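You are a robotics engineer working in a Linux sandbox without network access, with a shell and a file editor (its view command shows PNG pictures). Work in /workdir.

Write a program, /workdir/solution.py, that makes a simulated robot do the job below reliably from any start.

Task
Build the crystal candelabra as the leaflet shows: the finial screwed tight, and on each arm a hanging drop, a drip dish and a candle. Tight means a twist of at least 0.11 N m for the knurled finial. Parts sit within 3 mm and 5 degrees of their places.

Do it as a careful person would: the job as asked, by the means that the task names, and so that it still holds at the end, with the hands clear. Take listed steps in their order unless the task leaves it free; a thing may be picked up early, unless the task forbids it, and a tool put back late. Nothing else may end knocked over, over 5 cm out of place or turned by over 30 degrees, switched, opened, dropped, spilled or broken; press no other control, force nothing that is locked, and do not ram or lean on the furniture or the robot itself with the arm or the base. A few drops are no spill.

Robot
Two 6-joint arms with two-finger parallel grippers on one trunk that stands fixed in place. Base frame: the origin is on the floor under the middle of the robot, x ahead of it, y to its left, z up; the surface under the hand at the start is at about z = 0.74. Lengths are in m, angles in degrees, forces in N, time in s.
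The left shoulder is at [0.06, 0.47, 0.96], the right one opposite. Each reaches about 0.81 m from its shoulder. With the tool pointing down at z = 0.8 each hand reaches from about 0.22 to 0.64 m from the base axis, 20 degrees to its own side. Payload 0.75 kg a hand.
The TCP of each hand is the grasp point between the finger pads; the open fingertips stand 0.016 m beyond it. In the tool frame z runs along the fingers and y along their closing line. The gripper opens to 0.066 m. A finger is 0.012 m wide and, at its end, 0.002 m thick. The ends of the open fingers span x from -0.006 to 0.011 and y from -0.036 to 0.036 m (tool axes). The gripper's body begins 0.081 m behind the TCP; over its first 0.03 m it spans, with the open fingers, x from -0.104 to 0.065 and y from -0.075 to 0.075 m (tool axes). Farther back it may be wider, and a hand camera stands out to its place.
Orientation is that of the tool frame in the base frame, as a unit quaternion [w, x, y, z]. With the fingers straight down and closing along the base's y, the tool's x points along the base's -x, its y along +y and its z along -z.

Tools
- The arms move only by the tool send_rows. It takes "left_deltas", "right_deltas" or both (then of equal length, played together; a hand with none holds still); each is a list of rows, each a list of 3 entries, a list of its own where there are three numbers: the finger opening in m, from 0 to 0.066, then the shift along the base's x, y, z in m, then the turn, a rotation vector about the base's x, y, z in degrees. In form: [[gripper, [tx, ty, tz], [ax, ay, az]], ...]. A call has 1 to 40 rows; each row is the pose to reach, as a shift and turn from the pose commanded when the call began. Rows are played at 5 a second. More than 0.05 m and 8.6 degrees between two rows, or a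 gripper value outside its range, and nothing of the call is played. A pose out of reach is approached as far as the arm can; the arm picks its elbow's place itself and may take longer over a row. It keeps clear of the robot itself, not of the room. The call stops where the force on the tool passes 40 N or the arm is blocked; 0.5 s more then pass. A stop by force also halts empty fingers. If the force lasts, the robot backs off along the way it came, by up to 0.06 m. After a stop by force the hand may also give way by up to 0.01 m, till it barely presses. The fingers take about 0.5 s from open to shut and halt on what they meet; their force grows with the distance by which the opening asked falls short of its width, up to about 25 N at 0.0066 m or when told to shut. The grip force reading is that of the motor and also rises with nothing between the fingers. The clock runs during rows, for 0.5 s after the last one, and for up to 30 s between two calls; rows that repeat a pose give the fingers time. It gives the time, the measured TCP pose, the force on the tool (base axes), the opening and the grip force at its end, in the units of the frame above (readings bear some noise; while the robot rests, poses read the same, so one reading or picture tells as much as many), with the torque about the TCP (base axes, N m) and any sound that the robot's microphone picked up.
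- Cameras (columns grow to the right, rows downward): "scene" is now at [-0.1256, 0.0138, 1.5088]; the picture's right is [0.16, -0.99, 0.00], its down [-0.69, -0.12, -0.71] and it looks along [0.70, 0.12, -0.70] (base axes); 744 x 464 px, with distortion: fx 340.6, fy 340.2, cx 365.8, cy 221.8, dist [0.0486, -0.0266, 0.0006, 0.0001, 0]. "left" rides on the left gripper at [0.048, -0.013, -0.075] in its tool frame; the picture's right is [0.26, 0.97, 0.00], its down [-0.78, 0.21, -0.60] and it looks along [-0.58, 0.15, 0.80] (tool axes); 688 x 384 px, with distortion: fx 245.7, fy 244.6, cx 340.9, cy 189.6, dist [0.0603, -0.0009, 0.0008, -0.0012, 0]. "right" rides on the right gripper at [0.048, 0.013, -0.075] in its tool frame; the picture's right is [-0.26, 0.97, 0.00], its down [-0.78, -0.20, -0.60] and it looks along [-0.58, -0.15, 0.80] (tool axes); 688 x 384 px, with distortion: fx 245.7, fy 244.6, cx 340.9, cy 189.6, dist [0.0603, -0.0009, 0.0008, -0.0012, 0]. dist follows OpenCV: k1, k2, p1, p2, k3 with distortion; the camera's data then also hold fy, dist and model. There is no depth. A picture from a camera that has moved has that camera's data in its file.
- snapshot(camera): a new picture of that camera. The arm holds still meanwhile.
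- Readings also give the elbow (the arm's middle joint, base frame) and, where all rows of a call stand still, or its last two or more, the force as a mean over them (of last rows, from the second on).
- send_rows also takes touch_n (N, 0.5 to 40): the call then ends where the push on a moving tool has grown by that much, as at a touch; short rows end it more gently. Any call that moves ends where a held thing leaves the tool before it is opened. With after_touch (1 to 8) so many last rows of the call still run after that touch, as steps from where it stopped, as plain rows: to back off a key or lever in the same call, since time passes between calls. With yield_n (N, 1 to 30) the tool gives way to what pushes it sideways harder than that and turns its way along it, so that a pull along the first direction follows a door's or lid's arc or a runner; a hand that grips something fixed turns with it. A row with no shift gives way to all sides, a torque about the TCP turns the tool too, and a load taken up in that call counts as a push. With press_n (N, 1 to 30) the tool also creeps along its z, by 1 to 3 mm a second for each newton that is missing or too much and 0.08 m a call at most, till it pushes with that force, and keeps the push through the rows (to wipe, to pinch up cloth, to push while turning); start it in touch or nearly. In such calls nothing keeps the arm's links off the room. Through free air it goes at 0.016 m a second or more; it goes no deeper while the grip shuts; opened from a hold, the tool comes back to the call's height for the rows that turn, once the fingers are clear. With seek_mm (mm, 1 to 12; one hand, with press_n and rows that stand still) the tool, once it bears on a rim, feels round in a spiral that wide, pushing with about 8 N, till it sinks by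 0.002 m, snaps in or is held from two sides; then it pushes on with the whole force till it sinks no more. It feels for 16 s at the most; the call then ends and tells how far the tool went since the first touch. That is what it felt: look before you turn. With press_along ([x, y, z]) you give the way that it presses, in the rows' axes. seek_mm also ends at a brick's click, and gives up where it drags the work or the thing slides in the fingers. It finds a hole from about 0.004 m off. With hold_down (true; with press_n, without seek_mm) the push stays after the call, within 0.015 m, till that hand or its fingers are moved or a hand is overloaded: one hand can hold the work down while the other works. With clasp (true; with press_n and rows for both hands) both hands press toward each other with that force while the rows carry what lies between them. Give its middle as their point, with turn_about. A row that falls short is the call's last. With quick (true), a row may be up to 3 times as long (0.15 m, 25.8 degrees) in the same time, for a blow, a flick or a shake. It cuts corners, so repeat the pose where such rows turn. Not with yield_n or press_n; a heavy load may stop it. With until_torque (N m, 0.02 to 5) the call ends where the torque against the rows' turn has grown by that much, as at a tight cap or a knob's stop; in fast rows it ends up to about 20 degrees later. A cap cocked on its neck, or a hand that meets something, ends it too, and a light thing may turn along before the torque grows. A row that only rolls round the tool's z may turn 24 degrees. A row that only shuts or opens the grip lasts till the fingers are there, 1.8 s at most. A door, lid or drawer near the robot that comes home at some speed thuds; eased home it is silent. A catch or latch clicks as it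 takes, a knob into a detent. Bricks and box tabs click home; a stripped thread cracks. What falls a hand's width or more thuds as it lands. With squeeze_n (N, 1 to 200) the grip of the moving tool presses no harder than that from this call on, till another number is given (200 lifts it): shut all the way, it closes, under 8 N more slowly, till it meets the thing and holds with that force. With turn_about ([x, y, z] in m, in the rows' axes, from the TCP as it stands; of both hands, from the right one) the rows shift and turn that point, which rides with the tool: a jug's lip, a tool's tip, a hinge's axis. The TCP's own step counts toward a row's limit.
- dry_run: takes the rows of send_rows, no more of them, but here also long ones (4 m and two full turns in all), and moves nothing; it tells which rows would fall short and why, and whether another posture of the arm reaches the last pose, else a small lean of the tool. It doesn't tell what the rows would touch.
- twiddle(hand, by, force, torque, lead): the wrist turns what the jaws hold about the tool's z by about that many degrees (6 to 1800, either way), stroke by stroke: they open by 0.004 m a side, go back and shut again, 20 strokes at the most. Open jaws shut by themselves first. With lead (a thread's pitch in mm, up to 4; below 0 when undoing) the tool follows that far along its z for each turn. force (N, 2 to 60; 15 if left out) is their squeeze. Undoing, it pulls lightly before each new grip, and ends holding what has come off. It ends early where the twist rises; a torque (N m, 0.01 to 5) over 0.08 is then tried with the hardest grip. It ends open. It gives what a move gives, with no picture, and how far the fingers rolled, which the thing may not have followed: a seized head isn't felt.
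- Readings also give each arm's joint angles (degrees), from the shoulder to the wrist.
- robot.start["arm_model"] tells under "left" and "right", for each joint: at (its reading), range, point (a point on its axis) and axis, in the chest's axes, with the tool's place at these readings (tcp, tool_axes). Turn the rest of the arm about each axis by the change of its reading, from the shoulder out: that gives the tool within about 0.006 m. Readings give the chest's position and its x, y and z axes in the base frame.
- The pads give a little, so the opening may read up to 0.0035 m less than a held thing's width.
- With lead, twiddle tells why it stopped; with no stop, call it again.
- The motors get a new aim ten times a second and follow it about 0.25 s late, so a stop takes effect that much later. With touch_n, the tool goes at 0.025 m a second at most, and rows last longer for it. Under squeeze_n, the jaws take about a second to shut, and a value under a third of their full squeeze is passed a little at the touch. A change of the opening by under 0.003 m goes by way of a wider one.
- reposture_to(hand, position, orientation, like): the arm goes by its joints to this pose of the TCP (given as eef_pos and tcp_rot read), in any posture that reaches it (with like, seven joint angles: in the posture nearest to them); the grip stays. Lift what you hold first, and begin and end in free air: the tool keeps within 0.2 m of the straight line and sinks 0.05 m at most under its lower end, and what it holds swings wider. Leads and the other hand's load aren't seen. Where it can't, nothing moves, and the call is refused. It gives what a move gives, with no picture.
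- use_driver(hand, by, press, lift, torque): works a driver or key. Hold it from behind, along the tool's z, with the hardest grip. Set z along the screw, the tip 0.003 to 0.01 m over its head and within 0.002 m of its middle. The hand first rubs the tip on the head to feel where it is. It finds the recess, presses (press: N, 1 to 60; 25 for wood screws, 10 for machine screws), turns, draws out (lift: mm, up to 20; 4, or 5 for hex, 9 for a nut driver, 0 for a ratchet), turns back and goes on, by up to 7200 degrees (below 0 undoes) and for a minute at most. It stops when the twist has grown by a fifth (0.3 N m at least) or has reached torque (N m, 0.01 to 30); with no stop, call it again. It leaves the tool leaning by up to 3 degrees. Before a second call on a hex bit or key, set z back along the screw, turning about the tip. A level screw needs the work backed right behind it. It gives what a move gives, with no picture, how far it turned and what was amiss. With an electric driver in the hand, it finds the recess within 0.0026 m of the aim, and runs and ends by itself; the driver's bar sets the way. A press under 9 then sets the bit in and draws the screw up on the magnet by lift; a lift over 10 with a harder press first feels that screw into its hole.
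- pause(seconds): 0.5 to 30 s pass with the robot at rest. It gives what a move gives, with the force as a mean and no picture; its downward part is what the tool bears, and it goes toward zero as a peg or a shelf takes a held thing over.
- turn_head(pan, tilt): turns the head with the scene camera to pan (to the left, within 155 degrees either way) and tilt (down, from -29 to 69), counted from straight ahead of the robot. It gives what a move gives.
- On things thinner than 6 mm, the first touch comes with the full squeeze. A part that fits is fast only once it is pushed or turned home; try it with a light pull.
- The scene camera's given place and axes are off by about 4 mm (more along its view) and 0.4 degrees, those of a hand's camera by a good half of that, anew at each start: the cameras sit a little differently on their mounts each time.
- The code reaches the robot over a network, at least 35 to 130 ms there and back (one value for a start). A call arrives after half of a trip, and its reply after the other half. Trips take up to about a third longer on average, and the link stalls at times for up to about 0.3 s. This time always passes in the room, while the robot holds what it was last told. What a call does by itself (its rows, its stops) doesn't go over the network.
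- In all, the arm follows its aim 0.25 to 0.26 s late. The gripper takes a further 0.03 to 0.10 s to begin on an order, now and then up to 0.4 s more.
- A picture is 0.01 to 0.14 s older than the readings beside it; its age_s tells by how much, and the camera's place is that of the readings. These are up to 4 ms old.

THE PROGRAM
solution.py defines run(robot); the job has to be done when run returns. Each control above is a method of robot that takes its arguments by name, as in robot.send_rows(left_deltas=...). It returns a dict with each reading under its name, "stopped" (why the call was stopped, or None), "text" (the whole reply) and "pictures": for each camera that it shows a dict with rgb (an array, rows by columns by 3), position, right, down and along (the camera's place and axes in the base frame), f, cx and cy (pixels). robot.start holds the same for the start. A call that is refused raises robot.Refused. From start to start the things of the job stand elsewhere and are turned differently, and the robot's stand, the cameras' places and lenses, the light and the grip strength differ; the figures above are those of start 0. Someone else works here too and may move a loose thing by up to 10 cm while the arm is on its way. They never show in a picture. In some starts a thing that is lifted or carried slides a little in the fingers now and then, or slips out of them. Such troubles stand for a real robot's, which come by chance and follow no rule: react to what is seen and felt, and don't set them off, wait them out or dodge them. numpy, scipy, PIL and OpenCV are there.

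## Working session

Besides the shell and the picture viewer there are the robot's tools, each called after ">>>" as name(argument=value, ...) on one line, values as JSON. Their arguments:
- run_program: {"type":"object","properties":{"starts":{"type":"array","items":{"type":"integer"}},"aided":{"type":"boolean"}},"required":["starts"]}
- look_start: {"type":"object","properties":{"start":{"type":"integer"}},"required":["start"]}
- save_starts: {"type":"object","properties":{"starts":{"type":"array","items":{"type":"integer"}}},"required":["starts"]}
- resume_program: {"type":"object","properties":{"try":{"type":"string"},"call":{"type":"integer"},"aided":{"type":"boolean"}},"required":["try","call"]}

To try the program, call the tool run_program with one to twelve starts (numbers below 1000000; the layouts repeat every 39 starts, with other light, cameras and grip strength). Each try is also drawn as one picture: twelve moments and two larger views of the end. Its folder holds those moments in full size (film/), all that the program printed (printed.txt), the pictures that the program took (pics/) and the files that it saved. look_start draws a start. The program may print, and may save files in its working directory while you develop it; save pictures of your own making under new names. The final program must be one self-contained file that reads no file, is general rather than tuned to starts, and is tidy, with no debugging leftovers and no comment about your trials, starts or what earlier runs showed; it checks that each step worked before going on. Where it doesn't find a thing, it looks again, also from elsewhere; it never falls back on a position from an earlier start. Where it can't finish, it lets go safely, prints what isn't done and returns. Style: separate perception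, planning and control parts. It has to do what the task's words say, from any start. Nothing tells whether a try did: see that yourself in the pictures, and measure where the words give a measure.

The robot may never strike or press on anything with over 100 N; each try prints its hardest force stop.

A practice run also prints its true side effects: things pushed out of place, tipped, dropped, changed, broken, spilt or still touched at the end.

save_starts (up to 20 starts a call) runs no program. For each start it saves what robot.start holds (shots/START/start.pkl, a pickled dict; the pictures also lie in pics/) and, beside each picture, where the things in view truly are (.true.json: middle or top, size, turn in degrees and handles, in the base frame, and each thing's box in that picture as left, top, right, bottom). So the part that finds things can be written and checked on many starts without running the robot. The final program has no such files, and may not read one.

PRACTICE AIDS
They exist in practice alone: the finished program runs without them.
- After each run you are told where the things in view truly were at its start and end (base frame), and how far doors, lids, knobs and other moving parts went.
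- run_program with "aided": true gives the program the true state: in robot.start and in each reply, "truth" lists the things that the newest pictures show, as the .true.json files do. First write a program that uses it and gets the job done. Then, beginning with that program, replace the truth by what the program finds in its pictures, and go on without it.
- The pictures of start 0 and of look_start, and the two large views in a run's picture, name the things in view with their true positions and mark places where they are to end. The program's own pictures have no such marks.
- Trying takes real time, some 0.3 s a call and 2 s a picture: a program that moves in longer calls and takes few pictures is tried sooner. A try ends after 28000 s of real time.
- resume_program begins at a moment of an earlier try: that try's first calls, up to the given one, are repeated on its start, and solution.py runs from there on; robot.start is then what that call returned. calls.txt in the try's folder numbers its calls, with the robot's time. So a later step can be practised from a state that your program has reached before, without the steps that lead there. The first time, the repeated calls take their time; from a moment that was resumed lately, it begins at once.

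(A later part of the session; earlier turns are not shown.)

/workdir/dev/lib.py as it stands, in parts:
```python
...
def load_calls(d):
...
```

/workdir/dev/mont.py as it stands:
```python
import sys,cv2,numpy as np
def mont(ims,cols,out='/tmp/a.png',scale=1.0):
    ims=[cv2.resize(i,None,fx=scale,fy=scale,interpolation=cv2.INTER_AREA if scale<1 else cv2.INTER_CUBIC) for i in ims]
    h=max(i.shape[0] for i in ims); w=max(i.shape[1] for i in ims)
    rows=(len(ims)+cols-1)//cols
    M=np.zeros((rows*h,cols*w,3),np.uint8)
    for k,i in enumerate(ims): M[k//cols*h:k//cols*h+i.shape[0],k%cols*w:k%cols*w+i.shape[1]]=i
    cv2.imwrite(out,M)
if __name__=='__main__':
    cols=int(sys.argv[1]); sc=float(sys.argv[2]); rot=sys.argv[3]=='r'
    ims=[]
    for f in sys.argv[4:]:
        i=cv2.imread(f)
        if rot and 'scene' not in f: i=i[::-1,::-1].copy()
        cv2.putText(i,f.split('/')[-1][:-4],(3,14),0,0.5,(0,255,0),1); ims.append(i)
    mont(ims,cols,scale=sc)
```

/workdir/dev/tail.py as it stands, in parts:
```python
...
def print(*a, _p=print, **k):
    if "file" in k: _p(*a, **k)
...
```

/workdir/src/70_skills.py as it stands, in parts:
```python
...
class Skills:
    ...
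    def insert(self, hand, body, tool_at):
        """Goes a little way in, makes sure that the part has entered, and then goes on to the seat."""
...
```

>>> run_program(starts=[2,11,13,18,19,25,26,30], aided=true)

```text
start 2: the program ran to its end; ended at 214 s after 89 calls; force stops 0; side effects: candelabra arm1 is still touched; picture: runs/020_start2/film.png
truly, at the start (base frame, m): candelabra stand middle [0.366, 0.2, 0.857], turned -113.0 degrees; scroll arm middle [0.293, 0.43, 0.804], turned -85.0 degrees; crystal drop middle [0.282, -0.012, 0.794], turned -88.0 degrees; pink drip dish middle [0.536, 0.242, 0.747], turned -108.0 degrees; cream candle middle [0.492, -0.002, 0.815], turned -88.0 degrees; scroll arm middle [0.393, 0.439, 0.804], turned -85.0 degrees; crystal drop middle [0.287, -0.091, 0.794], turned -88.0 degrees; pink drip dish middle [0.451, -0.265, 0.747], turned 177.0 degrees; cream candle middle [0.496, -0.082, 0.815], turned -88.0 degrees; scroll arm middle [0.492, 0.449, 0.804], turned -85.0 degrees; crystal drop middle [0.29, -0.171, 0.794], turned -88.0 degrees; pink drip dish middle [0.574, -0.147, 0.755], turned -23.0 degrees; cream candle middle [0.499, -0.162, 0.815], turned -88.0 degrees; pink glass column middle [0.472, 0.668, 0.792], turned -175.0 degrees; knurled finial middle [0.347, 0.713, 0.765], turned 72.0 degrees; candle board middle [0.396, -0.086, 0.764], turned -88.0 degrees
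truly, at the end (base frame, m): candelabra stand middle [0.366, 0.2, 0.857], turned -113.0 degrees; scroll arm middle [0.293, 0.43, 0.804], turned -85.0 degrees; crystal drop middle [0.282, -0.012, 0.794], turned -88.0 degrees; pink drip dish middle [0.536, 0.242, 0.747], turned -108.0 degrees; cream candle middle [0.492, -0.002, 0.815], turned -88.0 degrees; scroll arm middle [0.392, 0.439, 0.851], turned -84.0 degrees; crystal drop middle [0.287, -0.091, 0.794], turned -88.0 degrees; pink drip dish middle [0.451, -0.265, 0.747], turned 177.0 degrees; cream candle middle [0.496, -0.082, 0.815], turned -88.0 degrees; scroll arm middle [0.356, 0.292, 0.876], turned 96.0 degrees; crystal drop middle [0.29, -0.171, 0.794], turned -88.0 degrees; pink drip dish middle [0.574, -0.147, 0.755], turned -23.0 degrees; cream candle middle [0.499, -0.162, 0.815], turned -88.0 degrees; pink glass column middle [0.472, 0.668, 0.792], turned -175.0 degrees; knurled finial middle [0.347, 0.713, 0.765], turned 72.0 degrees; arm board middle [0.389, 0.476, 0.764], turned -85.0 degrees

start 11: the program ran to its end; ended at 481 s after 224 calls; force stops 0; side effects: none; picture: runs/020_start11/film.png
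truly, at the start (base frame, m): candelabra stand middle [0.49, 0.038, 0.857], turned -75.0 degrees; scroll arm middle [0.308, 0.262, 0.804], turned -89.0 degrees; crystal drop middle [0.325, -0.225, 0.794], turned -90.0 degrees; pink drip dish middle [0.556, -0.13, 0.747], turned 47.0 degrees; cream candle middle [0.535, -0.225, 0.815], turned -90.0 degrees; scroll arm middle [0.408, 0.263, 0.804], turned -89.0 degrees; crystal drop middle [0.326, -0.305, 0.794], turned -90.0 degrees; pink drip dish middle [0.456, -0.309, 0.761], turned -90.0 degrees; cream candle middle [0.535, -0.305, 0.815], turned -90.0 degrees; scroll arm middle [0.508, 0.265, 0.804], turned -89.0 degrees; crystal drop middle [0.326, -0.385, 0.794], turned -90.0 degrees; pink drip dish middle [0.569, -0.47, 0.747], turned -53.0 degrees; cream candle middle [0.535, -0.385, 0.815], turned -90.0 degrees; pink glass column middle [0.395, 0.505, 0.792], turned 52.0 degrees; knurled finial middle [0.538, 0.486, 0.765], turned -41.0 degrees; candle board middle [0.435, -0.305, 0.764], turned -90.0 degrees
truly, at the end (base frame, m): candelabra stand middle [0.375, 0.066, 0.857], turned -114.0 degrees; scroll arm middle [0.366, 0.158, 0.876], turned 96.0 degrees; crystal drop middle [0.325, -0.225, 0.794], turned -90.0 degrees; pink drip dish middle [0.556, -0.13, 0.747], turned 47.0 degrees; cream candle middle [0.535, -0.225, 0.815], turned -90.0 degrees; scroll arm middle [0.441, 0.04, 0.811], turned -17.0 degrees; crystal drop middle [0.326, -0.305, 0.794], turned -90.0 degrees; pink drip dish middle [0.456, -0.309, 0.761], turned -90.0 degrees; cream candle middle [0.535, -0.305, 0.815], turned -90.0 degrees; scroll arm middle [0.508, 0.265, 0.804], turned -89.0 degrees; crystal drop middle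 [0.326, -0.385, 0.794], turned -90.0 degrees; pink drip dish middle [0.569, -0.47, 0.747], turned -53.0 degrees; cream candle middle [0.535, -0.385, 0.815], turned -90.0 degrees; pink glass column middle [0.395, 0.505, 0.792], turned 52.0 degrees; knurled finial middle [0.538, 0.486, 0.765], turned -41.0 degrees; arm board middle [0.408, 0.301, 0.764], turned -89.0 degrees

start 13: the program crashed; ended at 110 s after 39 calls; force stops 0; side effects: none; picture: runs/020_start13/film.png
truly, at the start (base frame, m): candelabra stand middle [0.395, 0.046, 0.857], turned 119.0 degrees; scroll arm middle [0.338, 0.321, 0.804], turned -92.0 degrees; crystal drop middle [0.325, -0.225, 0.794], turned -90.0 degrees; pink drip dish middle [0.536, -0.147, 0.747], turned 11.0 degrees; cream candle middle [0.535, -0.225, 0.815], turned -90.0 degrees; scroll arm middle [0.438, 0.318, 0.804], turned -92.0 degrees; crystal drop middle [0.326, -0.305, 0.794], turned -90.0 degrees; pink drip dish middle [0.323, -0.118, 0.747], turned 45.0 degrees; cream candle middle [0.535, -0.305, 0.815], turned -90.0 degrees; scroll arm middle [0.538, 0.315, 0.804], turned -92.0 degrees; crystal drop middle [0.326, -0.385, 0.794], turned -90.0 degrees; pink drip dish middle [0.381, -0.478, 0.747], turned -170.0 degrees; cream candle middle [0.535, -0.385, 0.815], turned -90.0 degrees; pink glass column middle [0.444, 0.434, 0.806], turned -78.0 degrees; knurled finial middle [0.373, 0.514, 0.765], turned 29.0 degrees; candle board middle [0.435, -0.305, 0.764], turned -90.0 degrees
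truly, at the end (base frame, m): candelabra stand middle [0.395, 0.046, 0.857], turned 119.0 degrees; scroll arm middle [0.338, 0.321, 0.804], turned -92.0 degrees; crystal drop middle [0.325, -0.225, 0.794], turned -90.0 degrees; pink drip dish middle [0.536, -0.147, 0.747], turned 11.0 degrees; cream candle middle [0.535, -0.225, 0.815], turned -90.0 degrees; scroll arm middle [0.438, 0.318, 0.804], turned -92.0 degrees; crystal drop middle [0.326, -0.305, 0.794], turned -90.0 degrees; pink drip dish middle [0.323, -0.118, 0.747], turned 45.0 degrees; cream candle middle [0.535, -0.305, 0.815], turned -90.0 degrees; scroll arm middle [0.538, 0.315, 0.804], turned -92.0 degrees; crystal drop middle [0.326, -0.385, 0.794], turned -90.0 degrees; pink drip dish middle [0.381, -0.478, 0.747], turned -170.0 degrees; cream candle middle [0.535, -0.385, 0.815], turned -90.0 degrees; pink glass column middle [0.444, 0.434, 0.806], turned -78.0 degrees; arm board middle [0.439, 0.355, 0.764], turned -92.0 degrees; candle board middle [0.435, -0.305, 0.764], turned -90.0 degrees
Traceback (most recent call last):
  File "solution.py", line 2414, in run
    job.bring_stand_near()
    ~~~~~~~~~~~~~~~~~~~~^^
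  File "solution.py", line 2232, in bring_stand_near
    self.persist(action, lambda: goal is None or length((goal - self.stand.frame)[:2, 3]) < 0.015)
    ~~~~~~~~~~~~^^^^^^^^^^^^^^^^^^^^^^^^^^^^^^^^^^^^^^^^^^^^^^^^^^^^^^^^^^^^^^^^^^^^^^^^^^^^^^^^^^
  File "solution.py", line 2202, in persist
    action()
    ~~~~~~^^
  File "solution.py", line 2231, in action
    self.skills.slide_stand(self.stand, goal)
    ~~~~~~~~~~~~~~~~~~~~~~~^^^^^^^^^^^^^^^^^^
  File "solution.py", line 2323, in w
    LOG(">", _n, *[brief(x) for x in a], f"cpu{time.process_time():.0f}"); return _f(self, *a, **k)
                                                                                  ~~^^^^^^^^^^^^^^^
  File "solution.py", line 2153, in slide_stand
    choice = options[self.go_first([(self.hands[choice.limb.side], backed(choice.tool, STANDOFF), choice.grasp.opening)
                     ~~~~~~~~~~~~~^^^^^^^^^^^^^^^^^^^^^^^^^^^^^^^^^^^^^^^^^^^^^^^^^^^^^^^^^^^^^^^^^^^^^^^^^^^^^^^^^^^^^
  File "solution.py", line 1861, in go_first
    self.park(self.other(hand))
    ~~~~~~~~~^^^^^^^^^^^^^^^^^^
  File "solution.py", line 1855, in park
    self.go(hand, parked(hand.side))
    ~~~~~~~^^^^^^^^^^^^^^^^^^^^^^^^^
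  File "solution.py", line 1849, in go
    raise Setback(f"the {hand.side} arm finds no free way")
<run_path>.Setback: the left arm finds no free way

start 18: the program ran to its end; ended at 621 s after 261 calls; force stops 0; side effects: candelabra arm1 is still touched; picture: runs/020_start18/film.png
truly, at the start (base frame, m): candelabra stand middle [0.414, -0.077, 0.857], turned -5.0 degrees; scroll arm middle [0.394, 0.321, 0.793], turned 111.0 degrees; crystal drop middle [0.382, -0.256, 0.794], turned -84.0 degrees; pink drip dish middle [0.459, 0.057, 0.747], turned 176.0 degrees; cream candle middle [0.591, -0.234, 0.815], turned -84.0 degrees; scroll arm middle [0.484, 0.3, 0.804], turned -94.0 degrees; crystal drop middle [0.391, -0.335, 0.794], turned -84.0 degrees; pink drip dish middle [0.459, -0.24, 0.761], turned -154.0 degrees; cream candle middle [0.599, -0.314, 0.815], turned -84.0 degrees; scroll arm middle [0.584, 0.293, 0.804], turned -94.0 degrees; crystal drop middle [0.399, -0.415, 0.794], turned -84.0 degrees; pink drip dish middle [0.461, -0.334, 0.761], turned 122.0 degrees; cream candle middle [0.607, -0.393, 0.815], turned -84.0 degrees; pink glass column middle [0.416, 0.151, 0.792], turned -138.0 degrees; knurled finial middle [0.495, 0.115, 0.765], turned -177.0 degrees; candle board middle [0.5, -0.324, 0.764], turned -84.0 degrees
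truly, at the end (base frame, m): candelabra stand middle [0.412, -0.076, 0.857], turned -7.0 degrees; scroll arm middle [0.423, 0.016, 0.876], turned 83.0 degrees; crystal drop middle [0.382, -0.256, 0.794], turned -84.0 degrees; pink drip dish middle [0.462, 0.062, 0.747], turned 176.0 degrees; cream candle middle [0.591, -0.234, 0.815], turned -84.0 degrees; scroll arm middle [0.603, -0.113, 0.797], turned 58.0 degrees; crystal drop middle [0.391, -0.335, 0.794], turned -84.0 degrees; pink drip dish middle [0.459, -0.24, 0.761], turned -154.0 degrees; cream candle middle [0.599, -0.314, 0.815], turned -84.0 degrees; scroll arm middle [0.327, -0.112, 0.876], turned -157.0 degrees; crystal drop middle [0.399, -0.415, 0.794], turned -84.0 degrees; pink drip dish middle [0.461, -0.334, 0.761], turned 122.0 degrees; cream candle middle [0.607, -0.393, 0.815], turned -84.0 degrees; pink glass column middle [0.416, 0.151, 0.792], turned -138.0 degrees; knurled finial middle [0.495, 0.115, 0.765], turned -177.0 degrees; candle board middle [0.5, -0.324, 0.764], turned -84.0 degrees

start 19: the program ran to its end; ended at 280 s after 116 calls; force stops 0; side effects: candelabra arm2 is still touched; picture: runs/020_start19/film.png
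truly, at the start (base frame, m): candelabra stand middle [0.356, -0.03, 0.857], turned 17.0 degrees; scroll arm middle [0.289, 0.318, 0.804], turned -85.0 degrees; crystal drop middle [0.275, -0.214, 0.794], turned -90.0 degrees; pink drip dish middle [0.527, -0.098, 0.747], turned -81.0 degrees; cream candle middle [0.485, -0.212, 0.815], turned -90.0 degrees; scroll arm middle [0.389, 0.326, 0.804], turned -85.0 degrees; crystal drop middle [0.276, -0.294, 0.794], turned -90.0 degrees; pink drip dish middle [0.298, -0.461, 0.747], turned 5.0 degrees; cream candle middle [0.486, -0.292, 0.815], turned -90.0 degrees; scroll arm middle [0.489, 0.334, 0.804], turned -85.0 degrees; crystal drop middle [0.277, -0.374, 0.794], turned -90.0 degrees; pink drip dish middle [0.578, -0.337, 0.747], turned -17.0 degrees; cream candle middle [0.486, -0.372, 0.815], turned -90.0 degrees; pink glass column middle [0.429, 0.508, 0.792], turned 100.0 degrees; knurled finial middle [0.251, 0.455, 0.779], turned -94.0 degrees; candle board middle [0.386, -0.293, 0.764], turned -90.0 degrees
truly, at the end (base frame, m): candelabra stand middle [0.356, -0.031, 0.857], turned 17.0 degrees; scroll arm middle [0.329, 0.058, 0.876], turned 107.0 degrees; crystal drop middle [0.275, -0.214, 0.794], turned -90.0 degrees; pink drip dish middle [0.527, -0.098, 0.747], turned -81.0 degrees; cream candle middle [0.485, -0.212, 0.815], turned -90.0 degrees; crystal drop middle [0.276, -0.294, 0.794], turned -90.0 degrees; pink drip dish middle [0.298, -0.461, 0.747], turned 5.0 degrees; cream candle middle [0.486, -0.292, 0.815], turned -90.0 degrees; scroll arm middle [0.302, -0.1, 0.906], turned -131.0 degrees; crystal drop middle [0.277, -0.374, 0.794], turned -90.0 degrees; pink drip dish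 middle [0.578, -0.337, 0.747], turned -17.0 degrees; cream candle middle [0.486, -0.372, 0.815], turned -90.0 degrees; pink glass column middle [0.429, 0.508, 0.792], turned 100.0 degrees; knurled finial middle [0.251, 0.455, 0.779], turned -94.0 degrees; candle board middle [0.386, -0.293, 0.764], turned -90.0 degrees; leaflet middle [0.69, 0.035, 0.873], turned -88.0 degrees

start 25: the program ran to its end; ended at 1479 s after 627 calls; force stops 0; side effects: none; picture: runs/020_start25/film.png
truly, at the start (base frame, m): candelabra stand middle [0.448, 0.062, 0.857], turned -8.0 degrees; scroll arm middle [0.289, 0.285, 0.804], turned -89.0 degrees; crystal drop middle [0.29, -0.197, 0.794], turned -91.0 degrees; pink drip dish middle [0.407, -0.095, 0.747], turned 92.0 degrees; cream candle middle [0.5, -0.199, 0.815], turned -91.0 degrees; scroll arm middle [0.389, 0.288, 0.804], turned -89.0 degrees; crystal drop middle [0.29, -0.277, 0.794], turned -91.0 degrees; pink drip dish middle [0.581, -0.372, 0.752], turned -115.0 degrees; cream candle middle [0.499, -0.279, 0.815], turned -91.0 degrees; scroll arm middle [0.489, 0.29, 0.804], turned -89.0 degrees; crystal drop middle [0.289, -0.357, 0.794], turned -91.0 degrees; pink drip dish middle [0.386, -0.476, 0.747], turned -134.0 degrees; cream candle middle [0.498, -0.359, 0.815], turned -91.0 degrees; pink glass column middle [0.547, 0.258, 0.806], turned 164.0 degrees; knurled finial middle [0.362, 0.487, 0.765], turned 108.0 degrees; candle board middle [0.399, -0.278, 0.764], turned -91.0 degrees
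truly, at the end (base frame, m): candelabra stand middle [0.369, 0.082, 0.857], turned -38.0 degrees; scroll arm middle [0.412, 0.023, 0.812], turned -76.0 degrees; crystal drop middle [0.29, -0.197, 0.794], turned -91.0 degrees; pink drip dish middle [0.407, -0.095, 0.747], turned 92.0 degrees; cream candle middle [0.5, -0.199, 0.815], turned -91.0 degrees; scroll arm middle [0.426, 0.155, 0.876], turned 52.0 degrees; crystal drop middle [0.29, -0.277, 0.794], turned -91.0 degrees; pink drip dish middle [0.581, -0.372, 0.752], turned -115.0 degrees; cream candle middle [0.499, -0.279, 0.815], turned -91.0 degrees; scroll arm middle [0.277, 0.095, 0.876], turned 172.0 degrees; crystal drop middle [0.289, -0.357, 0.794], turned -91.0 degrees; pink drip dish middle [0.386, -0.476, 0.747], turned -134.0 degrees; cream candle middle [0.498, -0.359, 0.815], turned -91.0 degrees; pink glass column middle [0.547, 0.258, 0.806], turned 164.0 degrees; knurled finial middle [0.362, 0.487, 0.765], turned 108.0 degrees; candle board middle [0.399, -0.278, 0.764], turned -91.0 degrees

start 26: the program ran to its end; ended at 216 s after 84 calls; force stops 0; side effects: candelabra arm0 is still touched; picture: runs/020_start26/film.png
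truly, at the start (base frame, m): candelabra stand middle [0.46, 0.022, 0.857], turned 71.0 degrees; scroll arm middle [0.332, 0.286, 0.804], turned -90.0 degrees; crystal drop middle [0.312, -0.217, 0.794], turned -92.0 degrees; pink drip dish middle [0.403, -0.485, 0.747], turned 170.0 degrees; cream candle middle [0.523, -0.224, 0.815], turned -92.0 degrees; scroll arm middle [0.432, 0.286, 0.804], turned -90.0 degrees; crystal drop middle [0.311, -0.297, 0.794], turned -92.0 degrees; pink drip dish middle [0.583, -0.451, 0.751], turned -117.0 degrees; cream candle middle [0.52, -0.304, 0.815], turned -92.0 degrees; scroll arm middle [0.532, 0.286, 0.804], turned -90.0 degrees; crystal drop middle [0.308, -0.377, 0.794], turned -92.0 degrees; pink drip dish middle [0.445, -0.325, 0.761], turned -95.0 degrees; cream candle middle [0.517, -0.384, 0.815], turned -92.0 degrees; pink glass column middle [0.448, 0.163, 0.792], turned 120.0 degrees; knurled finial middle [0.379, 0.188, 0.765], turned -175.0 degrees; candle board middle [0.42, -0.301, 0.764], turned -92.0 degrees
truly, at the end (base frame, m): candelabra stand middle [0.356, 0.034, 0.857], turned 68.0 degrees; scroll arm middle [0.429, 0.088, 0.892], turned 48.0 degrees; crystal drop middle [0.312, -0.217, 0.794], turned -92.0 degrees; pink drip dish middle [0.403, -0.485, 0.747], turned 170.0 degrees; cream candle middle [0.523, -0.224, 0.815], turned -92.0 degrees; scroll arm middle [0.432, 0.286, 0.804], turned -90.0 degrees; crystal drop middle [0.311, -0.297, 0.794], turned -92.0 degrees; pink drip dish middle [0.583, -0.451, 0.751], turned -117.0 degrees; cream candle middle [0.52, -0.304, 0.815], turned -92.0 degrees; scroll arm middle [0.532, 0.286, 0.804], turned -90.0 degrees; crystal drop middle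 [0.308, -0.377, 0.794], turned -92.0 degrees; pink drip dish middle [0.445, -0.325, 0.761], turned -95.0 degrees; cream candle middle [0.517, -0.384, 0.815], turned -92.0 degrees; pink glass column middle [0.448, 0.163, 0.792], turned 120.0 degrees; knurled finial middle [0.379, 0.188, 0.765], turned -175.0 degrees; arm board middle [0.432, 0.323, 0.764], turned -90.0 degrees

start 30: the program crashed; ended at 400 s after 157 calls; force stops 0; side effects: none; picture: runs/020_start30/film.png
truly, at the start (base frame, m): candelabra stand middle [0.46, 0.066, 0.857], turned 68.0 degrees; scroll arm middle [0.347, 0.327, 0.793], turned 75.0 degrees; crystal drop middle [0.305, -0.171, 0.794], turned -89.0 degrees; pink drip dish middle [0.404, -0.199, 0.761], turned -179.0 degrees; cream candle middle [0.515, -0.168, 0.815], turned -89.0 degrees; scroll arm middle [0.447, 0.302, 0.804], turned -91.0 degrees; crystal drop middle [0.307, -0.251, 0.794], turned -89.0 degrees; pink drip dish middle [0.525, -0.093, 0.747], turned 36.0 degrees; cream candle middle [0.516, -0.248, 0.815], turned -89.0 degrees; scroll arm middle [0.537, 0.283, 0.793], turned 82.0 degrees; crystal drop middle [0.307, -0.331, 0.794], turned -89.0 degrees; pink drip dish middle [0.425, -0.436, 0.747], turned 166.0 degrees; cream candle middle [0.517, -0.328, 0.815], turned -89.0 degrees; pink glass column middle [0.623, 0.353, 0.792], turned -51.0 degrees; knurled finial middle [0.486, 0.547, 0.765], turned -95.0 degrees; candle board middle [0.416, -0.249, 0.764], turned -89.0 degrees
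truly, at the end (base frame, m): candelabra stand middle [0.339, 0.115, 0.857], turned 51.0 degrees; scroll arm middle [0.347, 0.327, 0.793], turned 75.0 degrees; crystal drop middle [0.305, -0.171, 0.794], turned -89.0 degrees; pink drip dish middle [0.404, -0.199, 0.761], turned -179.0 degrees; cream candle middle [0.515, -0.168, 0.815], turned -89.0 degrees; scroll arm middle [0.447, 0.302, 0.804], turned -91.0 degrees; crystal drop middle [0.307, -0.251, 0.794], turned -89.0 degrees; pink drip dish middle [0.525, -0.093, 0.747], turned 36.0 degrees; cream candle middle [0.516, -0.248, 0.815], turned -89.0 degrees; scroll arm middle [0.537, 0.283, 0.793], turned 82.0 degrees; crystal drop middle [0.307, -0.331, 0.794], turned -89.0 degrees; pink drip dish middle [0.425, -0.436, 0.747], turned 166.0 degrees; cream candle middle [0.517, -0.328, 0.815], turned -89.0 degrees; pink glass column middle [0.623, 0.353, 0.792], turned -51.0 degrees; knurled finial middle [0.486, 0.547, 0.765], turned -95.0 degrees; candle board middle [0.416, -0.249, 0.764], turned -89.0 degrees
Traceback (most recent call last):
  File "solution.py", line 2414, in run
    job.bring_stand_near()
    ~~~~~~~~~~~~~~~~~~~~^^
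  File "solution.py", line 2232, in bring_stand_near
    self.persist(action, lambda: goal is None or length((goal - self.stand.frame)[:2, 3]) < 0.015)
    ~~~~~~~~~~~~^^^^^^^^^^^^^^^^^^^^^^^^^^^^^^^^^^^^^^^^^^^^^^^^^^^^^^^^^^^^^^^^^^^^^^^^^^^^^^^^^^
  File "solution.py", line 2202, in persist
    action()
    ~~~~~~^^
  File "solution.py", line 2231, in action
    self.skills.slide_stand(self.stand, goal)
    ~~~~~~~~~~~~~~~~~~~~~~~^^^^^^^^^^^^^^^^^^
  File "solution.py", line 2323, in w
    LOG(">", _n, *[brief(x) for x in a], f"cpu{time.process_time():.0f}"); return _f(self, *a, **k)
                                                                                  ~~^^^^^^^^^^^^^^^
  File "solution.py", line 2156, in slide_stand
    self.close_in(hand, stand, choice)
    ~~~~~~~~~~~~~^^^^^^^^^^^^^^^^^^^^^
  File "solution.py", line 2323, in w
    LOG(">", _n, *[brief(x) for x in a], f"cpu{time.process_time():.0f}"); return _f(self, *a, **k)
                                                                                  ~~^^^^^^^^^^^^^^^
  File "solution.py", line 1987, in close_in
    raise Setback(f"the fingers missed the {body.kind.name}")
<run_path>.Setback: the fingers missed the stand
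```

```bash
cd /workdir; for s in 2 19; do echo "#### $s"; sed -n '/GRASP/,$p' runs/020_start$s/log.txt | grep -v "slide err\|  look\|checkpoint" | cut -c1-330; done
```

```text
#### 2
[25] === GRASP radial
[25] > take ['arm11', 'arm12', 'arm13']  cpu12
[28] > close_in left arm13 <left c2.1 w28 lean15 tool15 at[0.498, 0.432, 0.842]> cpu13
[34]   grip 0.0 -> 28.6 32.9
[36] <left c1.0 w31 lean15 tool15 at[0.35, 0.304, 0.917]> closing [-1.  0.  0.]
[42] TRY own [0.0, 0.0, 0.0] hover tip [0.2, -0.1, 3.9] [0.0, -0.1, -0.2]
[43]    plain tip [0.4, -3.2, -2.1]
[44]   wiggle err [2.6, 0.9, 1.9] 0.6deg F [8.7, -2.8, 5.8]
[44]    wiggle tip [0.6, -3.1, -4.1] [8.7, -2.8, 5.8]
[45]    seen tip [-1.0, -0.6, -1.6] [1.2, 1.4, -0.3]
[50] TRY own [-2.0, -0.3, 0.0] hover tip [-1.5, -0.1, 3.5] [0.1, 0.0, 0.2]
[51]    plain tip [-3.6, -2.8, -1.4]
[52]   wiggle err [2.7, -1.2, 3.3] 0.7deg F [5.8, -2.2, 3.4]
[52]    wiggle tip [-4.1, -3.3, -2.0] [5.8, -2.2, 3.4]
[53]    seen tip [-5.3, -4.4, -0.5] [-1.9, 1.4, -0.4]
[60] TRY seek [-0.4, -2.0, 0.0] hover tip [0.2, -2.2, 4.3] [-0.0, -0.2, -0.1]
[61] stopped: stopped in row 3 (left hand): it sank and bears again, or is held from two sides; the commanded pose is now the measured one
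[61]    seek tip [-11.6, -0.9, -9.5] [-0.4, 0.0, -0.5] stopped in row 3 (left hand): it sank and bears again, or is held from two sides; the commanded pose is now the measured one
[62]    jump tip [-11.7, -1.0, -9.2] [-6.7, 2.6, -3.0]
[63]    seen tip [-15.9, -3.9, 0.8] [-3.5, 11.6, 0.4]
[68] TRY own [0.9, 0.4, 0.0] hover tip [1.1, -0.1, 4.4] [0.0, -0.2, -0.1]
[69]    plain tip [0.7, -2.0, -1.0]
[70]   wiggle err [0.7, -1.5, -0.4] 0.4deg F [8.1, -5.5, 0.2]
[70]    wiggle tip [-0.9, -0.1, -6.1] [8.1, -5.5, 0.2]
[71]    seen tip [-0.4, 0.1, -6.6] [-0.4, -0.2, -0.5]
[72]    push 0 [-0.5, -0.6, -19.2] [-0.6, -0.2, -0.5] [-2.9, 1.7, -4.2]
[73]    push -0.006 [-0.8, -1.1, -21.0] [-0.9, 0.2, -1.0] [-0.5, 0.9, 4.5]
[74]    push -0.012 [-0.3, -1.7, -21.6] [-1.3, 1.0, -2.2] [1.7, 2.8, 12.6]
[75]    seen tip [-0.6, 0.1, -20.7] [0.4, 1.3, -2.1]
[75] > release left arm13 stan10 cpu17
[77]   grip 46.6 -> 46.7 0.0
[79]   seated? arm13 [-0.1, -0.1, -1.4] tilt [0.6, 1.7, -0.7] misses 0
[79] [([0.293, 0.43, 0.804], -85.0, 3), ([0.393, 0.439, 0.804], -85.0, 3), ([0.356, 0.292, 0.876], 96.0, 2)]
[79] === GRASP arch
[79] > take ['arm11', 'arm12']  cpu17
[81] > close_in left arm12 <left c4.0 w10 lean45 tool49 at[0.392, 0.486, 0.84]> cpu19
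[87]   grip 0.0 -> 9.1 33.4
[89] <left c0.3 w11 lean45 tool45 at[0.334, 0.174, 0.912]> closing [ 0. -1.  0.]
[89] SETBACK no arm finds a free way there
#### 19
[25] === GRASP radial
[25] > take ['arm11', 'arm12', 'arm13']  cpu13
[28] > close_in left arm11 <left c1.6 w28 lean30 tool30 at[0.292, 0.302, 0.842]> cpu13
[33]   grip 0.0 -> 28.3 33.0
[35] <left c0.2 w30 lean30 tool30 at[0.323, 0.071, 0.917]> closing [ 1.  0. -0.]
[42] TRY own [0.0, 0.0, 0.0] hover tip [-0.0, 0.6, 4.0] [0.2, 0.0, 0.2]
[43]    plain tip [-0.1, -1.0, -2.5]
[44]   wiggle err [0.7, -0.8, -2.4] 0.5deg F [5.7, -11.5, 1.3]
[44]    wiggle tip [-0.4, -0.5, -9.0] [5.7, -11.5, 1.3]
[45]    seen tip [-0.3, -0.3, -9.3] [0.1, -0.6, 0.7]
[48] TRY own [-2.0, -0.3, 0.0] hover tip [-2.3, 0.2, 2.7] [0.1, -0.1, 0.1]
[49]    plain tip [-4.4, -1.0, -1.5]
[50]   wiggle err [1.6, -1.6, 2.8] 1.1deg F [2.4, -5.1, -0.1]
[50]    wiggle tip [-5.2, -2.2, -2.0] [2.4, -5.1, -0.1]
[51]    seen tip [-6.3, -2.4, -0.5] [-0.3, 1.7, 0.3]
[58] TRY seek [1.8, -1.0, 0.0] hover tip [1.7, -0.9, 4.5] [0.1, -0.0, 0.2]
[59] stopped: stopped in row 3 (left hand): it sank and bears again, or is held from two sides; the commanded pose is now the measured one
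[59]    seek tip [-4.9, -3.7, -5.6] [-3.8, 8.9, -1.4] stopped in row 3 (left hand): it sank and bears again, or is held from two sides; the commanded pose is now the measured one
[60]    jump tip [-5.2, -4.0, -4.8] [-1.8, 5.0, -2.1]
[61]    seen tip [-7.9, -1.9, -1.1] [0.4, 5.8, 1.3]
[67] TRY own [-0.3, 1.0, 0.0] hover tip [-0.4, 0.2, 4.2] [0.1, -0.1, 0.1]
[68]    plain tip [-3.0, -1.6, -0.9]
[69]   wiggle err [0.5, -0.4, 0.7] 0.4deg F [1.4, -3.4, -1.6]
[69]    wiggle tip [-1.0, 0.3, -5.1] [1.4, -3.4, -1.6]
[70]    seen tip [0.4, -0.0, -6.8] [-1.0, -1.0, 0.5]
[71]    push 0 [0.9, -0.8, -15.1] [-1.2, -0.9, 0.6] [3.1, -8.6, 3.1]
[72]    push -0.006 [1.0, -1.8, -20.8] [-1.4, -0.6, 0.8] [-1.1, 5.6, 0.1]
[73]    push -0.012 [1.6, -4.6, -22.0] [-1.9, -0.3, 1.0] [-2.3, 6.3, 3.3]
[74]    seen tip [0.3, 0.1, -20.6] [0.3, 0.6, -0.1]
[74] > release left arm11 stan10 cpu17
[76]   grip 46.3 -> 46.3 0.1
[78]   seated? arm11 [0.8, 0.4, -1.0] tilt [-0.5, 2.1, -1.3] misses 0
[78] [([0.328, 0.058, 0.876], 107.0, 2), ([0.389, 0.326, 0.804], -85.0, 3), ([0.489, 0.334, 0.804], -85.0, 3)]
[78] === GRASP arch
[78] > take ['arm12', 'arm13']  cpu17
[79] > close_in left arm13 <left c11.5 w28 lean30 tool31 at[0.49, 0.319, 0.843]> cpu18
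[85]   grip 0.0 -> 27.9 32.8
[87] <left c0.4 w30 lean30 tool30 at[0.285, -0.109, 0.917]> closing [-0.9 -0.5  0. ]
[91] TRY own [-0.0, -0.0, 0.0] hover tip [-0.5, 0.0, 5.5] [0.1, -0.2, 0.3]
[92]    plain tip [-1.8, -0.0, -0.6]
[93]   wiggle err [2.9, 1.6, 3.4] 0.3deg F [-2.8, 10.4, -6.0]
[93]    wiggle tip [-3.3, 0.7, -2.3] [-2.8, 10.4, -6.0]
[94]    seen tip [-3.4, -2.0, -6.7] [5.0, -0.9, 7.8]
[101] TRY own [1.7, 1.1, 0.0] hover tip [1.5, 1.3, 6.9] [0.3, -0.3, 0.0]
[102]    plain tip [1.3, 1.5, -3.3]
[103]    seen tip [-0.0, -6.9, 0.1] [-1.9, 2.0, 3.1]
[110] TRY seek [1.9, -0.5, 0.0] hover tip [0.9, -1.3, 3.4] [-0.1, 0.0, 0.1]
[111]    seek tip [11.2, -15.7, -36.2] [-10.1, 24.3, 2.5] head pan, tilt: [7.0, 45.0]
[112]    jump tip [11.3, -16.0, -35.7] [-1.9, 7.7, -3.7]
[113]    seen tip [11.7, -16.3, -35.4] [-2.8, 4.7, 2.4]
[116] SETBACK the left arm cannot reach along the line
```

```bash
cd /workdir; for s in 11 18 25 26; do echo "#### $s"; sed -n '/GRASP/,$p' runs/020_start$s/log.txt | grep  "GRASP\|TRY\|plain\|wiggle tip\|seen\|seek tip\|SETB\|seated\|closing\|push" | cut -c1-130 | sed 's/stopped in row.*//; s/\.0\b//g' | head -75; done
```

```text
#### 11
[110] === GRASP radial
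[121] <left c0.2 w30 lean30 tool30 at[0.367, 0.167, 0.919]> closing [ 1.  0. -0.]
[130] TRY own [0, 0, 0] hover tip [-1.2, 1.5, 3.1] [0.3, 0.1, 0.1]
[131]    plain tip [0.5, 0.2, -4.8]
[132]    seen tip [0.5, 0.3, -4.7] [0.2, 0.3, 0.1]
[139] TRY own [1.9, -0.6, 0] hover tip [4.1, 1.3, 1.6] [0.1, -0.4, -0.1]
[140]    plain tip [1.9, -2.1, -1.5]
[141]    wiggle tip [0.8, -0.9, -7.1] [3.6, -4.9, -2.6]
[142]    seen tip [0.7, -0.5, -7] [0.4, 0, 0.1]
[145] TRY seek [1.7, 1.1, 0] hover tip [1.9, 0.9, 3.1] [0.3, -0, 0]
[146]    seek tip [1.4, -6.2, -25.3] [9.2, 4.6, 11.3] stops so far: 3
[148]    seen tip [-0.2, -0, -21] [-0.9, 1.9, 1]
[155] TRY own [0, -1, 0] hover tip [-1.6, -1.6, 4.1] [0.1, 0.3, 0.2]
[156]    plain tip [-2, -2.6, -0.8]
[157]    wiggle tip [-0.9, -1.5, -6.8] [2.9, -4.8, -0.7]
[158]    seen tip [0.6, 0.5, -8.3] [0.6, -0.8, -1.1]
[159]    push 0 [0.4, 0.2, -18.4] [0.7, -0.7, -0.9] [-0.3, 1.5, -3.2]
[160]    push -0.006 [0.3, -1.2, -21.1] [0.6, -0.5, -0.6] [-5.6, 9.1, -0.4]
[161]    push -0.012 [1.3, -4.8, -22.8] [-0.1, -0.1, -0.2] [-5, 6.6, 5.2]
[162]    seen tip [0.1, -0.2, -21.1] [0.6, 0.8, -2.3]
[166]   seated? arm11 [0.4, 0.2, -1.7] tilt [0.3, 2.1, -1.9] misses 0
[166] === GRASP arch
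[171] SETBACK the arm is no longer where it was
[174] === GRASP tangent
[184] <left cinf w29 lean44 tool45 at[0.475, 0.02, 0.919]> closing [0. 1. 0.]
[192] TRY own [0, -0, 0] hover tip [-2.5, 1.1, 3.3] [0.1, 0.6, 0]
[193]    plain tip [-0.4, -0.3, -5.8]
[194]    seen tip [-0.7, -0.5, -5.6] [0.4, 0.2, -0.3]
[198] TRY own [0.6, 1.9, 0] hover tip [0.2, 1.9, 5.6] [-0.1, 0.1, -0]
[199]    plain tip [0.1, -0.1, -3.4]
[200]    seen tip [0.1, -0.1, -3.1] [-0.1, -0, -0]
[204] TRY seek [0.4, -2, 0] hover tip [0.5, -2.5, 5.3] [-0.1, -0.1, -0]
[205]    seek tip [-0.9, -5.7, -48.8] [0.7, 5.9, 1] stops so far: 3
[207]    seen tip [-0.7, -6.3, -47.9] [-3.8, 4.7, 2.5]
[214] TRY own [0.4, 0.9, 0] hover tip [2.8, 2.5, 6.1] [-0.2, -0.3, 0.4]
[215]    plain tip [2.9, 2.8, -3.7]
[216]    seen tip [2.8, 2.7, -3.7] [-0, -0.3, -0.1]
[217]    push 0 [3.1, 2.5, -17.6] [-0, -0.5, -0.2] [-0.1, 0, -2.5]
[218]    push -0.006 [2.6, 2.6, -26.3] [-0, -0.4, 0.1] [0.9, 2.2, -4.9]
[219]    push -0.012 [2.8, 3.1, -30.5] [-0, -0.4, 0.1] [-1.6, 3.6, -2.3]
[220]    seen tip [2.9, 3.1, -30.5] [-0, -0.4, 0.2]
[224]   seated? arm12 [2.7, 3.1, -11.5] tilt [-0.1, -0.4, 0.2] misses 5
[224] SETBACK the arm does not sit right
[224] SETBACK the left arm finds no free way
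[224] SETBACK the left arm finds no free way
[224] SETBACK the left arm finds no free way
[224] SETBACK the left arm finds no free way
#### 18
[32] === GRASP radial
[40] <left c0.2 w30 lean29 tool29 at[0.318, -0.122, 0.918]> closing [-1. -0.  0.]
[48] TRY own [0, 0, 0] hover tip [-0.3, -1.4, 3.2] [-0.5, 0.2, -0.2]
[49]    plain tip [1.6, -0.3, -3.9]
[50]    seen tip [-0.4, -3.9, -0.7] [-3, 1.9, -0.5]
[57] TRY own [2, -0.4, 0] hover tip [1.5, -0.5, 3.6] [-0, 0.1, 0.1]
[58]    plain tip [1.3, 1.2, -0.3]
[59]    wiggle tip [-0.9, 1.2, -7.6] [5.9, -9.2, -1.5]
[60]    seen tip [-0, -0.1, -8.6] [-0.9, -0.4, 0.2]
[67] TRY seek [-2, -0.1, 0] hover tip [-1.7, -1.1, 4.3] [-0.2, -0.1, -0.1]
[68]    seek tip [-1.1, 0.6, -23.6] [6, -4.8, 6.3] head pan, tilt: [7, 44.9]
[70]    seen tip [-1.2, 0.4, -20.3] [0.8, 2.8, -0.1]
[77] TRY own [0.3, -1, 0] hover tip [-2, -9.4, -11.6] [-1.7, -1, 2]
[78]    plain tip [-1.1, -5.3, -12.6]
[79]    seen tip [0.2, -2.3, -15.8] [-3.6, -2, -2.2]
[80]    push 0 [1.1, -2.7, -16.6] [-3.3, -2.5, -1.6] [5, -10.5, -2.1]
[81]    push -0.006 [2.3, -1.3, -18.4] [-2.7, -2.6, -1.6] [4, -8.7, 0.5]
[82]    push -0.012 [3.1, 1.8, -20.6] [-1.8, -2.3, -1.8] [-1.9, 1, -1.2]
[83]    seen tip [-0.1, -1.4, -16.9] [-2.8, 0.2, -0.6]
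[87]   seated? arm12 [0.6, -1.3, 1.5] tilt [-0.4, 2.3, -2.2] misses 0
[87] === GRASP arch
[99] <left c0.3 w12 lean45 tool45 at[0.418, -0.033, 0.91]> closing [ 0. -1.  0.]
[106] TRY own [-0, -0, 0] hover tip [0.5, 0.1, 3.8] [0.1, -0.2, -0.3]
[107]    plain tip [-0.8, 0.2, -5.4]
[108]    seen tip [-1.2, -2.3, -7] [-2.4, -0.8, -1]
[112] TRY own [1.7, -1, 0] hover tip [1.6, -1.1, 4] [-0.2, 0, -0.1]
[113]    plain tip [0.7, -2.9, -1.8]
[114]    wiggle tip [2, -2.3, -10] [13.2, -13.1, -1.8]
[115]    seen tip [2, -2.4, -10] [0, -0.4, 0]
[119] TRY seek [-0.4, -2, 0] hover tip [0.1, -1.6, 5] [0.1, 0, -0.1]
[120]    seek tip [3.6, -5.3, -16.9] [3.5, -2.4, 2.5] 
[122]    seen tip [3.4, -5.6, -16.6] [-1.6, 1.3, 0.1]
[129] TRY own [-0.9, -0.4, 0] hover tip [2.2, -4.5, 3.6] [-0.3, -0.1, 0.3]
[130]    plain tip [1.7, -4.9, -3.4]
[131]    seen tip [1.6, -4.9, -3.3] [-0.4, 0, 0.2]
[132]    push 0 [2, -7.5, -16.1] [-0.4, 0.4, 0.3] [1.6, 0.7, 0.7]
[133]    push -0.006 [1.5, -11.2, -16.1] [-0.9, 1, 0.3] [2.7, 0.8, 3.2]
[134]    push -0.012 [0.3, -17.4, -16.8] [-1.9, 2.1, 0.7] [-2.8, 4.3, 3.8]
[135]    seen tip [0.4, -17.4, -16.9] [-1.8, 2.1, 0.8]
[139]   seated? arm11 [1.2, -16.8, 2.1] tilt [-1.8, 2.1, 0.8] misses 5
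[139] SETBACK the arm does not sit right
[139] === GRASP tangent
[141] SETBACK the arm is no longer where it was
[183]   seated? arm24 [11.2, -7.5, -5.2] tilt [-0.7, -0.5, -0.1] misses 1
[183] SETBACK the arm does not sit right
[185] SETBACK the arm is no longer where it was
[201] SETBACK the arm is no longer where it was
[250]   seated? arm27 [0.5, -0.7, -1.4] tilt [-0.1, 1.9, -1.5] misses 0
[261] SETBACK no arm finds a free way there
#### 25
[260] === GRASP radial
[268] <left c0.2 w30 lean30 tool29 at[0.259, 0.095, 0.919]> closing [-1.  0. -0.]
[276] TRY own [-0, -0, 0] hover tip [0.4, -1.3, 2.9] [-0.3, 0.1, -0.3]
[277]    plain tip [-0.7, 0.5, -4.7]
[278]    seen tip [-0.7, 0.5, -4.7] [-0.1, 0.2, -0.2]
[281] TRY own [-0.4, 2, 0] hover tip [0.3, 1.6, 3] [-0.1, 0, 0.2]
[282]    plain tip [-0.7, 3.1, -1.8]
[283]    wiggle tip [-0.7, 3.3, -6.2] [6.4, -7.8, -1.1]
[284]    seen tip [-0.8, -0.1, -5.8] [-2.5, 0.4, 0.1]
[287] TRY seek [-2, -0.2, 0] hover tip [-1.7, -0, 3.1] [0.2, 0.1, -0.2]
[288]    seek tip [-7.3, 9.4, -9.4] [0.4, -1.3, 0.5] 
[290]    seen tip [-13.1, 5.6, -0.2] [-8.7, 7, -6.7]
[297] TRY own [-0.7, 0.7, 0] hover tip [-1, 2.5, 5.9] [0.2, 0.4, -0.6]
[298]    plain tip [-3.6, 2.3, -1]
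[299]    wiggle tip [-2.2, 3, -2.7] [5.8, -4.7, 0.9]
[300]    seen tip [-1, 0.1, -3.4] [-3.8, -0.4, -1.5]
[301]    push 0 [-0.8, 6.5, -8.6] [-2.7, 0.5, -2.2] [-2.1, -1.9, 5.5]
[302]    push -0.006 [-0.1, 14.8, -12] [-1.7, 2.1, -3.8] [-2.6, 1.3, 9]
[303]    push -0.012 [0.8, 23.1, -17.2] [-0.7, 3.9, -5.7] [-3.3, 5.7, 10.3]
[304]    seen tip [-0.6, 10.3, -14.4] [-12.8, 4, -5.1]
[308]   seated? arm11 [0.7, 2.8, 10.5] tilt [-7.2, 7.6, 0] misses 0
[308] SETBACK the arm does not sit right
[308] === GRASP arch
[322] <right c0.2 w11 lean45 tool45 at[0.38, 0.04, 0.912]> closing [-0. -1. -0.]
[327] TRY own [-0, -0, 0] hover tip [-0.1, -0.3, 5.9] [0.1, 0, 0.2]
[328]    plain tip [0.3, 1.4, -2.7]
[329]    wiggle tip [1, 3.5, -1] [12.2, 8.4, 4.8]
[330]    seen tip [-5, 1.9, -0.3] [-0.6, 5.5, 0.1]
[336] TRY own [-2, 0.2, 0] hover tip [-1.6, 0.5, 2] [-0.1, 0, 0]
[337]    plain tip [-1.6, 0.6, -2.9]
[338]    wiggle tip [0.2, 2.8, -1.4] [8.1, 5.9, 2.4]
[339]    seen tip [-2.8, 1.3, -1.4] [-1, 2.9, -0.1]
[342] TRY seek [1.9, 0.5, 0] hover tip [2.4, 1, 4.5] [-0.7, 0.2, 0.1]
[343]    seek tip [4.7, 12.1, -7.8] [-8.7, -9.7, -2.1] 
[345]    seen tip [4.7, 11.9, -7.7] [0.8, 1.6, -0.4]
[352] TRY own [-1, -0, 0] hover tip [1.9, 2.4, 4.4] [0.4, -0.2, -0.1]
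[353]    plain tip [2, 2.9, -4]
[354]    seen tip [-23.3, 0.2, 2.4] [-1.5, 19.2, 0.9]
[355]    push 0 [-20.4, 8.8, -4.1] [0.1, 20.2, 0.3] [11.7, 4.9, 6.4]
[356]    push -0.006 [-15.2, 18.6, -10.2] [2, 20.8, -0.2] [8.2, 2.9, 5]
[357]    push -0.012 [-9.2, 26.7, -20.3] [3.5, 20.9, -0.4] [-1.6, -6, 1.2]
[358]    seen tip [-9.1, 26.8, -20.2] [3.5, 20.8, -0.4]
[362]   seated? arm11 [-2.4, 25.6, -2.5] tilt [3.5, 20.8, -0.4] misses 2
[362] SETBACK the arm does not sit right
[362] === GRASP tangent
[371] <left c0.2 w29 lean0 tool0 at[0.433, 0.166, 0.92]> closing [-0.  1.  0.]
[377] TRY own [0, -0, 0] hover tip [-0.1, -0.3, 3.2] [0.1, 0, 0.1]
[378]    plain tip [1, 0.6, -5.5]
[379]    seen tip [0.9, 0.5, -5.5] [-0, 0.1, 0.3]
[382] TRY own [-1.2, -1.6, 0] hover tip [-0.5, -1.6, 4.1] [-0.1, 0.2, 0.1]
[383]    plain tip [0.4, -1.4, -3.1]
[384]    seen tip [0.3, -1.2, -3] [-0.2, 0.2, 0.1]
[390] TRY seek [-2, 0.3, 0] hover tip [-2.7, 0.4, 3.6] [0, 0.1, -0.1]
[391]    seek tip [6.4, -3, -60.1] [6.4, 0.7, 6.9] stops so far: 12
[393]    seen tip [-29.5, -3, -3.1] [-1.1, 35, 0.4]
[400] TRY own [-0.3, -1, 0] hover tip [-1.1, -0.2, 3] [0.2, 0.3, 0]
[401]    plain tip [-0.3, -2.2, -3.4]
[402]    seen tip [-1.3, -1.1, -1.7] [-0.2, 1.1, -0.9]
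[403]    push 0 [6.5, -1.9, -14] [-0.1, 0.5, -0.9] [3.9, 1.3, 3.7]
[404]    push -0.006 [9, -1.8, -20.8] [0.1, 0.5, -1.2] [2.6, -1.8, 3.2]
[405]    push -0.012 [11.7, -1.8, -26.7] [0.2, 0.4, -1.3] [3.5, -3.9, 4.1]
[406]    seen tip [-3.3, 0.1, -5.6] [0.6, 14.5, -2.3]
[410]   seated? arm12 [1.5, -0.3, 12.8] tilt [0.6, 14.5, -2.3] misses 1
[410] SETBACK the arm does not sit right
[413] SETBACK the arm is no longer where it was
[472]   seated? arm13 [-0.7, 0.3, -2.3] tilt [0.1, 1.9, -0] misses 0
[475] SETBACK the arm is no longer where it was
[558]   seated? arm25 [1.2, -1.5, -3.1] tilt [1.1, 1.8, 0.4] misses 0
[558] SETBACK the arm does not sit right
[586]   seated? arm25 [0.1, -0.2, -2.3] tilt [-0.1, 2.1, 0.1] misses 0
[627] SETBACK no loose arm was in sight
#### 26
[46] === GRASP radial
[56] <left c0.4 w30 lean30 tool30 at[0.438, 0.092, 0.919]> closing [ 1.  0. -0.]
[63] TRY own [0, -0, 0] hover tip [0, 0.2, 3.3] [0, 0, -0]
[64]    plain tip [-0.4, -0.9, -2.1]
[65]    wiggle tip [0.2, 2.2, -9.3] [7.4, -5.8, 1]
[66]    seen tip [0, 0.2, -9.2] [-0.9, -0.3, 0.3]
[71] TRY own [-1.6, -1.2, 0] hover tip [-1.7, -0.5, 2.5] [0.1, -0.3, -0.3]
[72]    plain tip [-1, -3, -1.6]
[73]    wiggle tip [-0.2, -3.4, -2.5] [3.6, -2.5, -0.1]
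[74]    seen tip [-1.6, -2.2, -0.8] [0.2, 1.2, 0.4]
[80] TRY seek [-1.8, 0.9, 0] hover tip [-2.2, 1.4, 2.4] [0.1, 0.1, 0.2]
[81]    seek tip [-2.5, -13.4, -7.1] [3.1, -0.3, 1.7] 
[83]    seen tip [-6.4, 1.6, -0.9] [17, 9.4, 4.7]
[84] SETBACK the left arm cannot reach along the line
```

```bash
cd /workdir; cat dev/jd.py; sed -n 1,15p dev/lib.py; python - <<'E'
import sys; sys.path.insert(0,'dev')
from lib import *
C=load_calls('020_start2'); print(C[44][2]['text'][:1500])
E
```

```text
from lib import *
def chain(d):
    """list of (index, side, t0, t1, commands[n+1,6], q_before, q_after, reply, args) while command is known"""
    C=load_calls(d); cmd={}; out=[]; last=C[0][2]; base=C[0][1].get('count',0)
    for i,(n,k,o) in enumerate(C[1:],1+base):
        if n=='snapshot' or isinstance(o,str): continue
        if n=='reposture_to': cmd[k['hand']]=pose(k['position'],Rotation.from_quat(np.roll(k['orientation'],-1)).as_matrix())
        if n=='send_rows':
            for s in SIDES:
                if s+'_deltas' in k and s in cmd:
                    fr=[cmd[s]]+[nudged(cmd[s],np.r_[r[1],np.radians(r[2])]) for r in k[s+'_deltas']]
                    cmd[s]=fr[-1]
                    out.append((i,s,last['time'],o['time'],joints_for(s,np.array(fr))[0],posture_reading(last,s)[0],posture_reading(o,s)[0],o,k))
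                    if o['stopped']: del cmd[s]
        last=o
    return out
if __name__=='__main__':
    for i,s,t0,t1,c,q0,q1,o,k in chain(sys.argv[1]):
        if int(sys.argv[2])<=i<=int(sys.argv[3]):
            print(i,s[0],len(c)-1,'%.1f'%(t1-t0),'dq',(q1-q0).round(2),'peak-q1',(c[-2]-q1).round(2),'end-q1',(c[-1]-q1).round(2))
import glob,sys,pickle,json,time
sys.path.insert(0,'/workdir/dev')
for _f in sorted(glob.glob('/workdir/src/[0-9]*.py')): exec(compile(open(_f).read(),_f,'exec'))
from mont import mont
NAMES={'scroll arm':ARM,'candelabra stand':STAND,'pink glass column':COLUMN,'knurled finial':FINIAL,'pink drip dish':DISH,'cream candle':CANDLE,'crystal drop':DROP,'arm board':ARM_BOARD,'candle board':CANDLE_BOARD}
def all_truth(s):
    T={}
    for c in ['scene','left','right']:
        for t in json.load(open(f'/workdir/shots/{s}/pics/000_{c}.true.json'))['things']: T[(t['name'],tuple(t['centre']))]=t
    return list(T.values())
def truth_frame(t):
    k=NAMES[t['name']]; R=about(Z,t['yaw']-(30 if k is STAND else 0))
    R=R@(about(Y,t['tilt']) if k is ARM and t['tilt']<8 else about(X,t['tilt']))
    mid={CANDLE:[0,0,0.061],ARM_BOARD:[0,0,.024],CANDLE_BOARD:[0,0,.024]}.get(k,k.mesh.middle)
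    return k,pose(np.array(t['centre'])-R@mid,R)
time: 116.4
left_eef_pos: [0.3547, 0.3093, 0.9305]
left_tcp_rot: [-0.004, 0.992, 0.017, -0.125]
left_wrist_force: [8.7, -2.8, 5.8]
left_torque: [-0.09, 0.29, -0.08]
left_opening: 0.0287
left_grasp_force: 33.3
left_joint angles: [25.1, 9.2, 0.0, 105.0, 6.0, 79.0, -154.8]
left_elbow: [0.1551, 0.4261, 1.2462]
right_eef_pos: [0.258, -0.4793, 1.1026]
right_tcp_rot: [0.091, 0.087, 0.992, -0.006]
right_wrist_force: [-0.6, -0.6, -0.1]
right_torque: [0.03, 0.0, 0.02]
right_opening: 0.0658
right_grasp_force: 0.1
right_joint angles: [-1.3, -36.7, 0.0, 114.5, -1.4, 91.7, 8.5]
right_elbow: [-0.0712, -0.4659, 1.2375]
left joints allow a turn about the tool's z of: [20.0, -330.0]
chest position: [-0.0002, 0.0, 0.96]
chest axes: [[1.0, 0.0, 0.0001], [0.0, 1.0, 0.0], [-0.0001, 0.0, 1.0]]
head pan, tilt: [7.0, 45.1]
```

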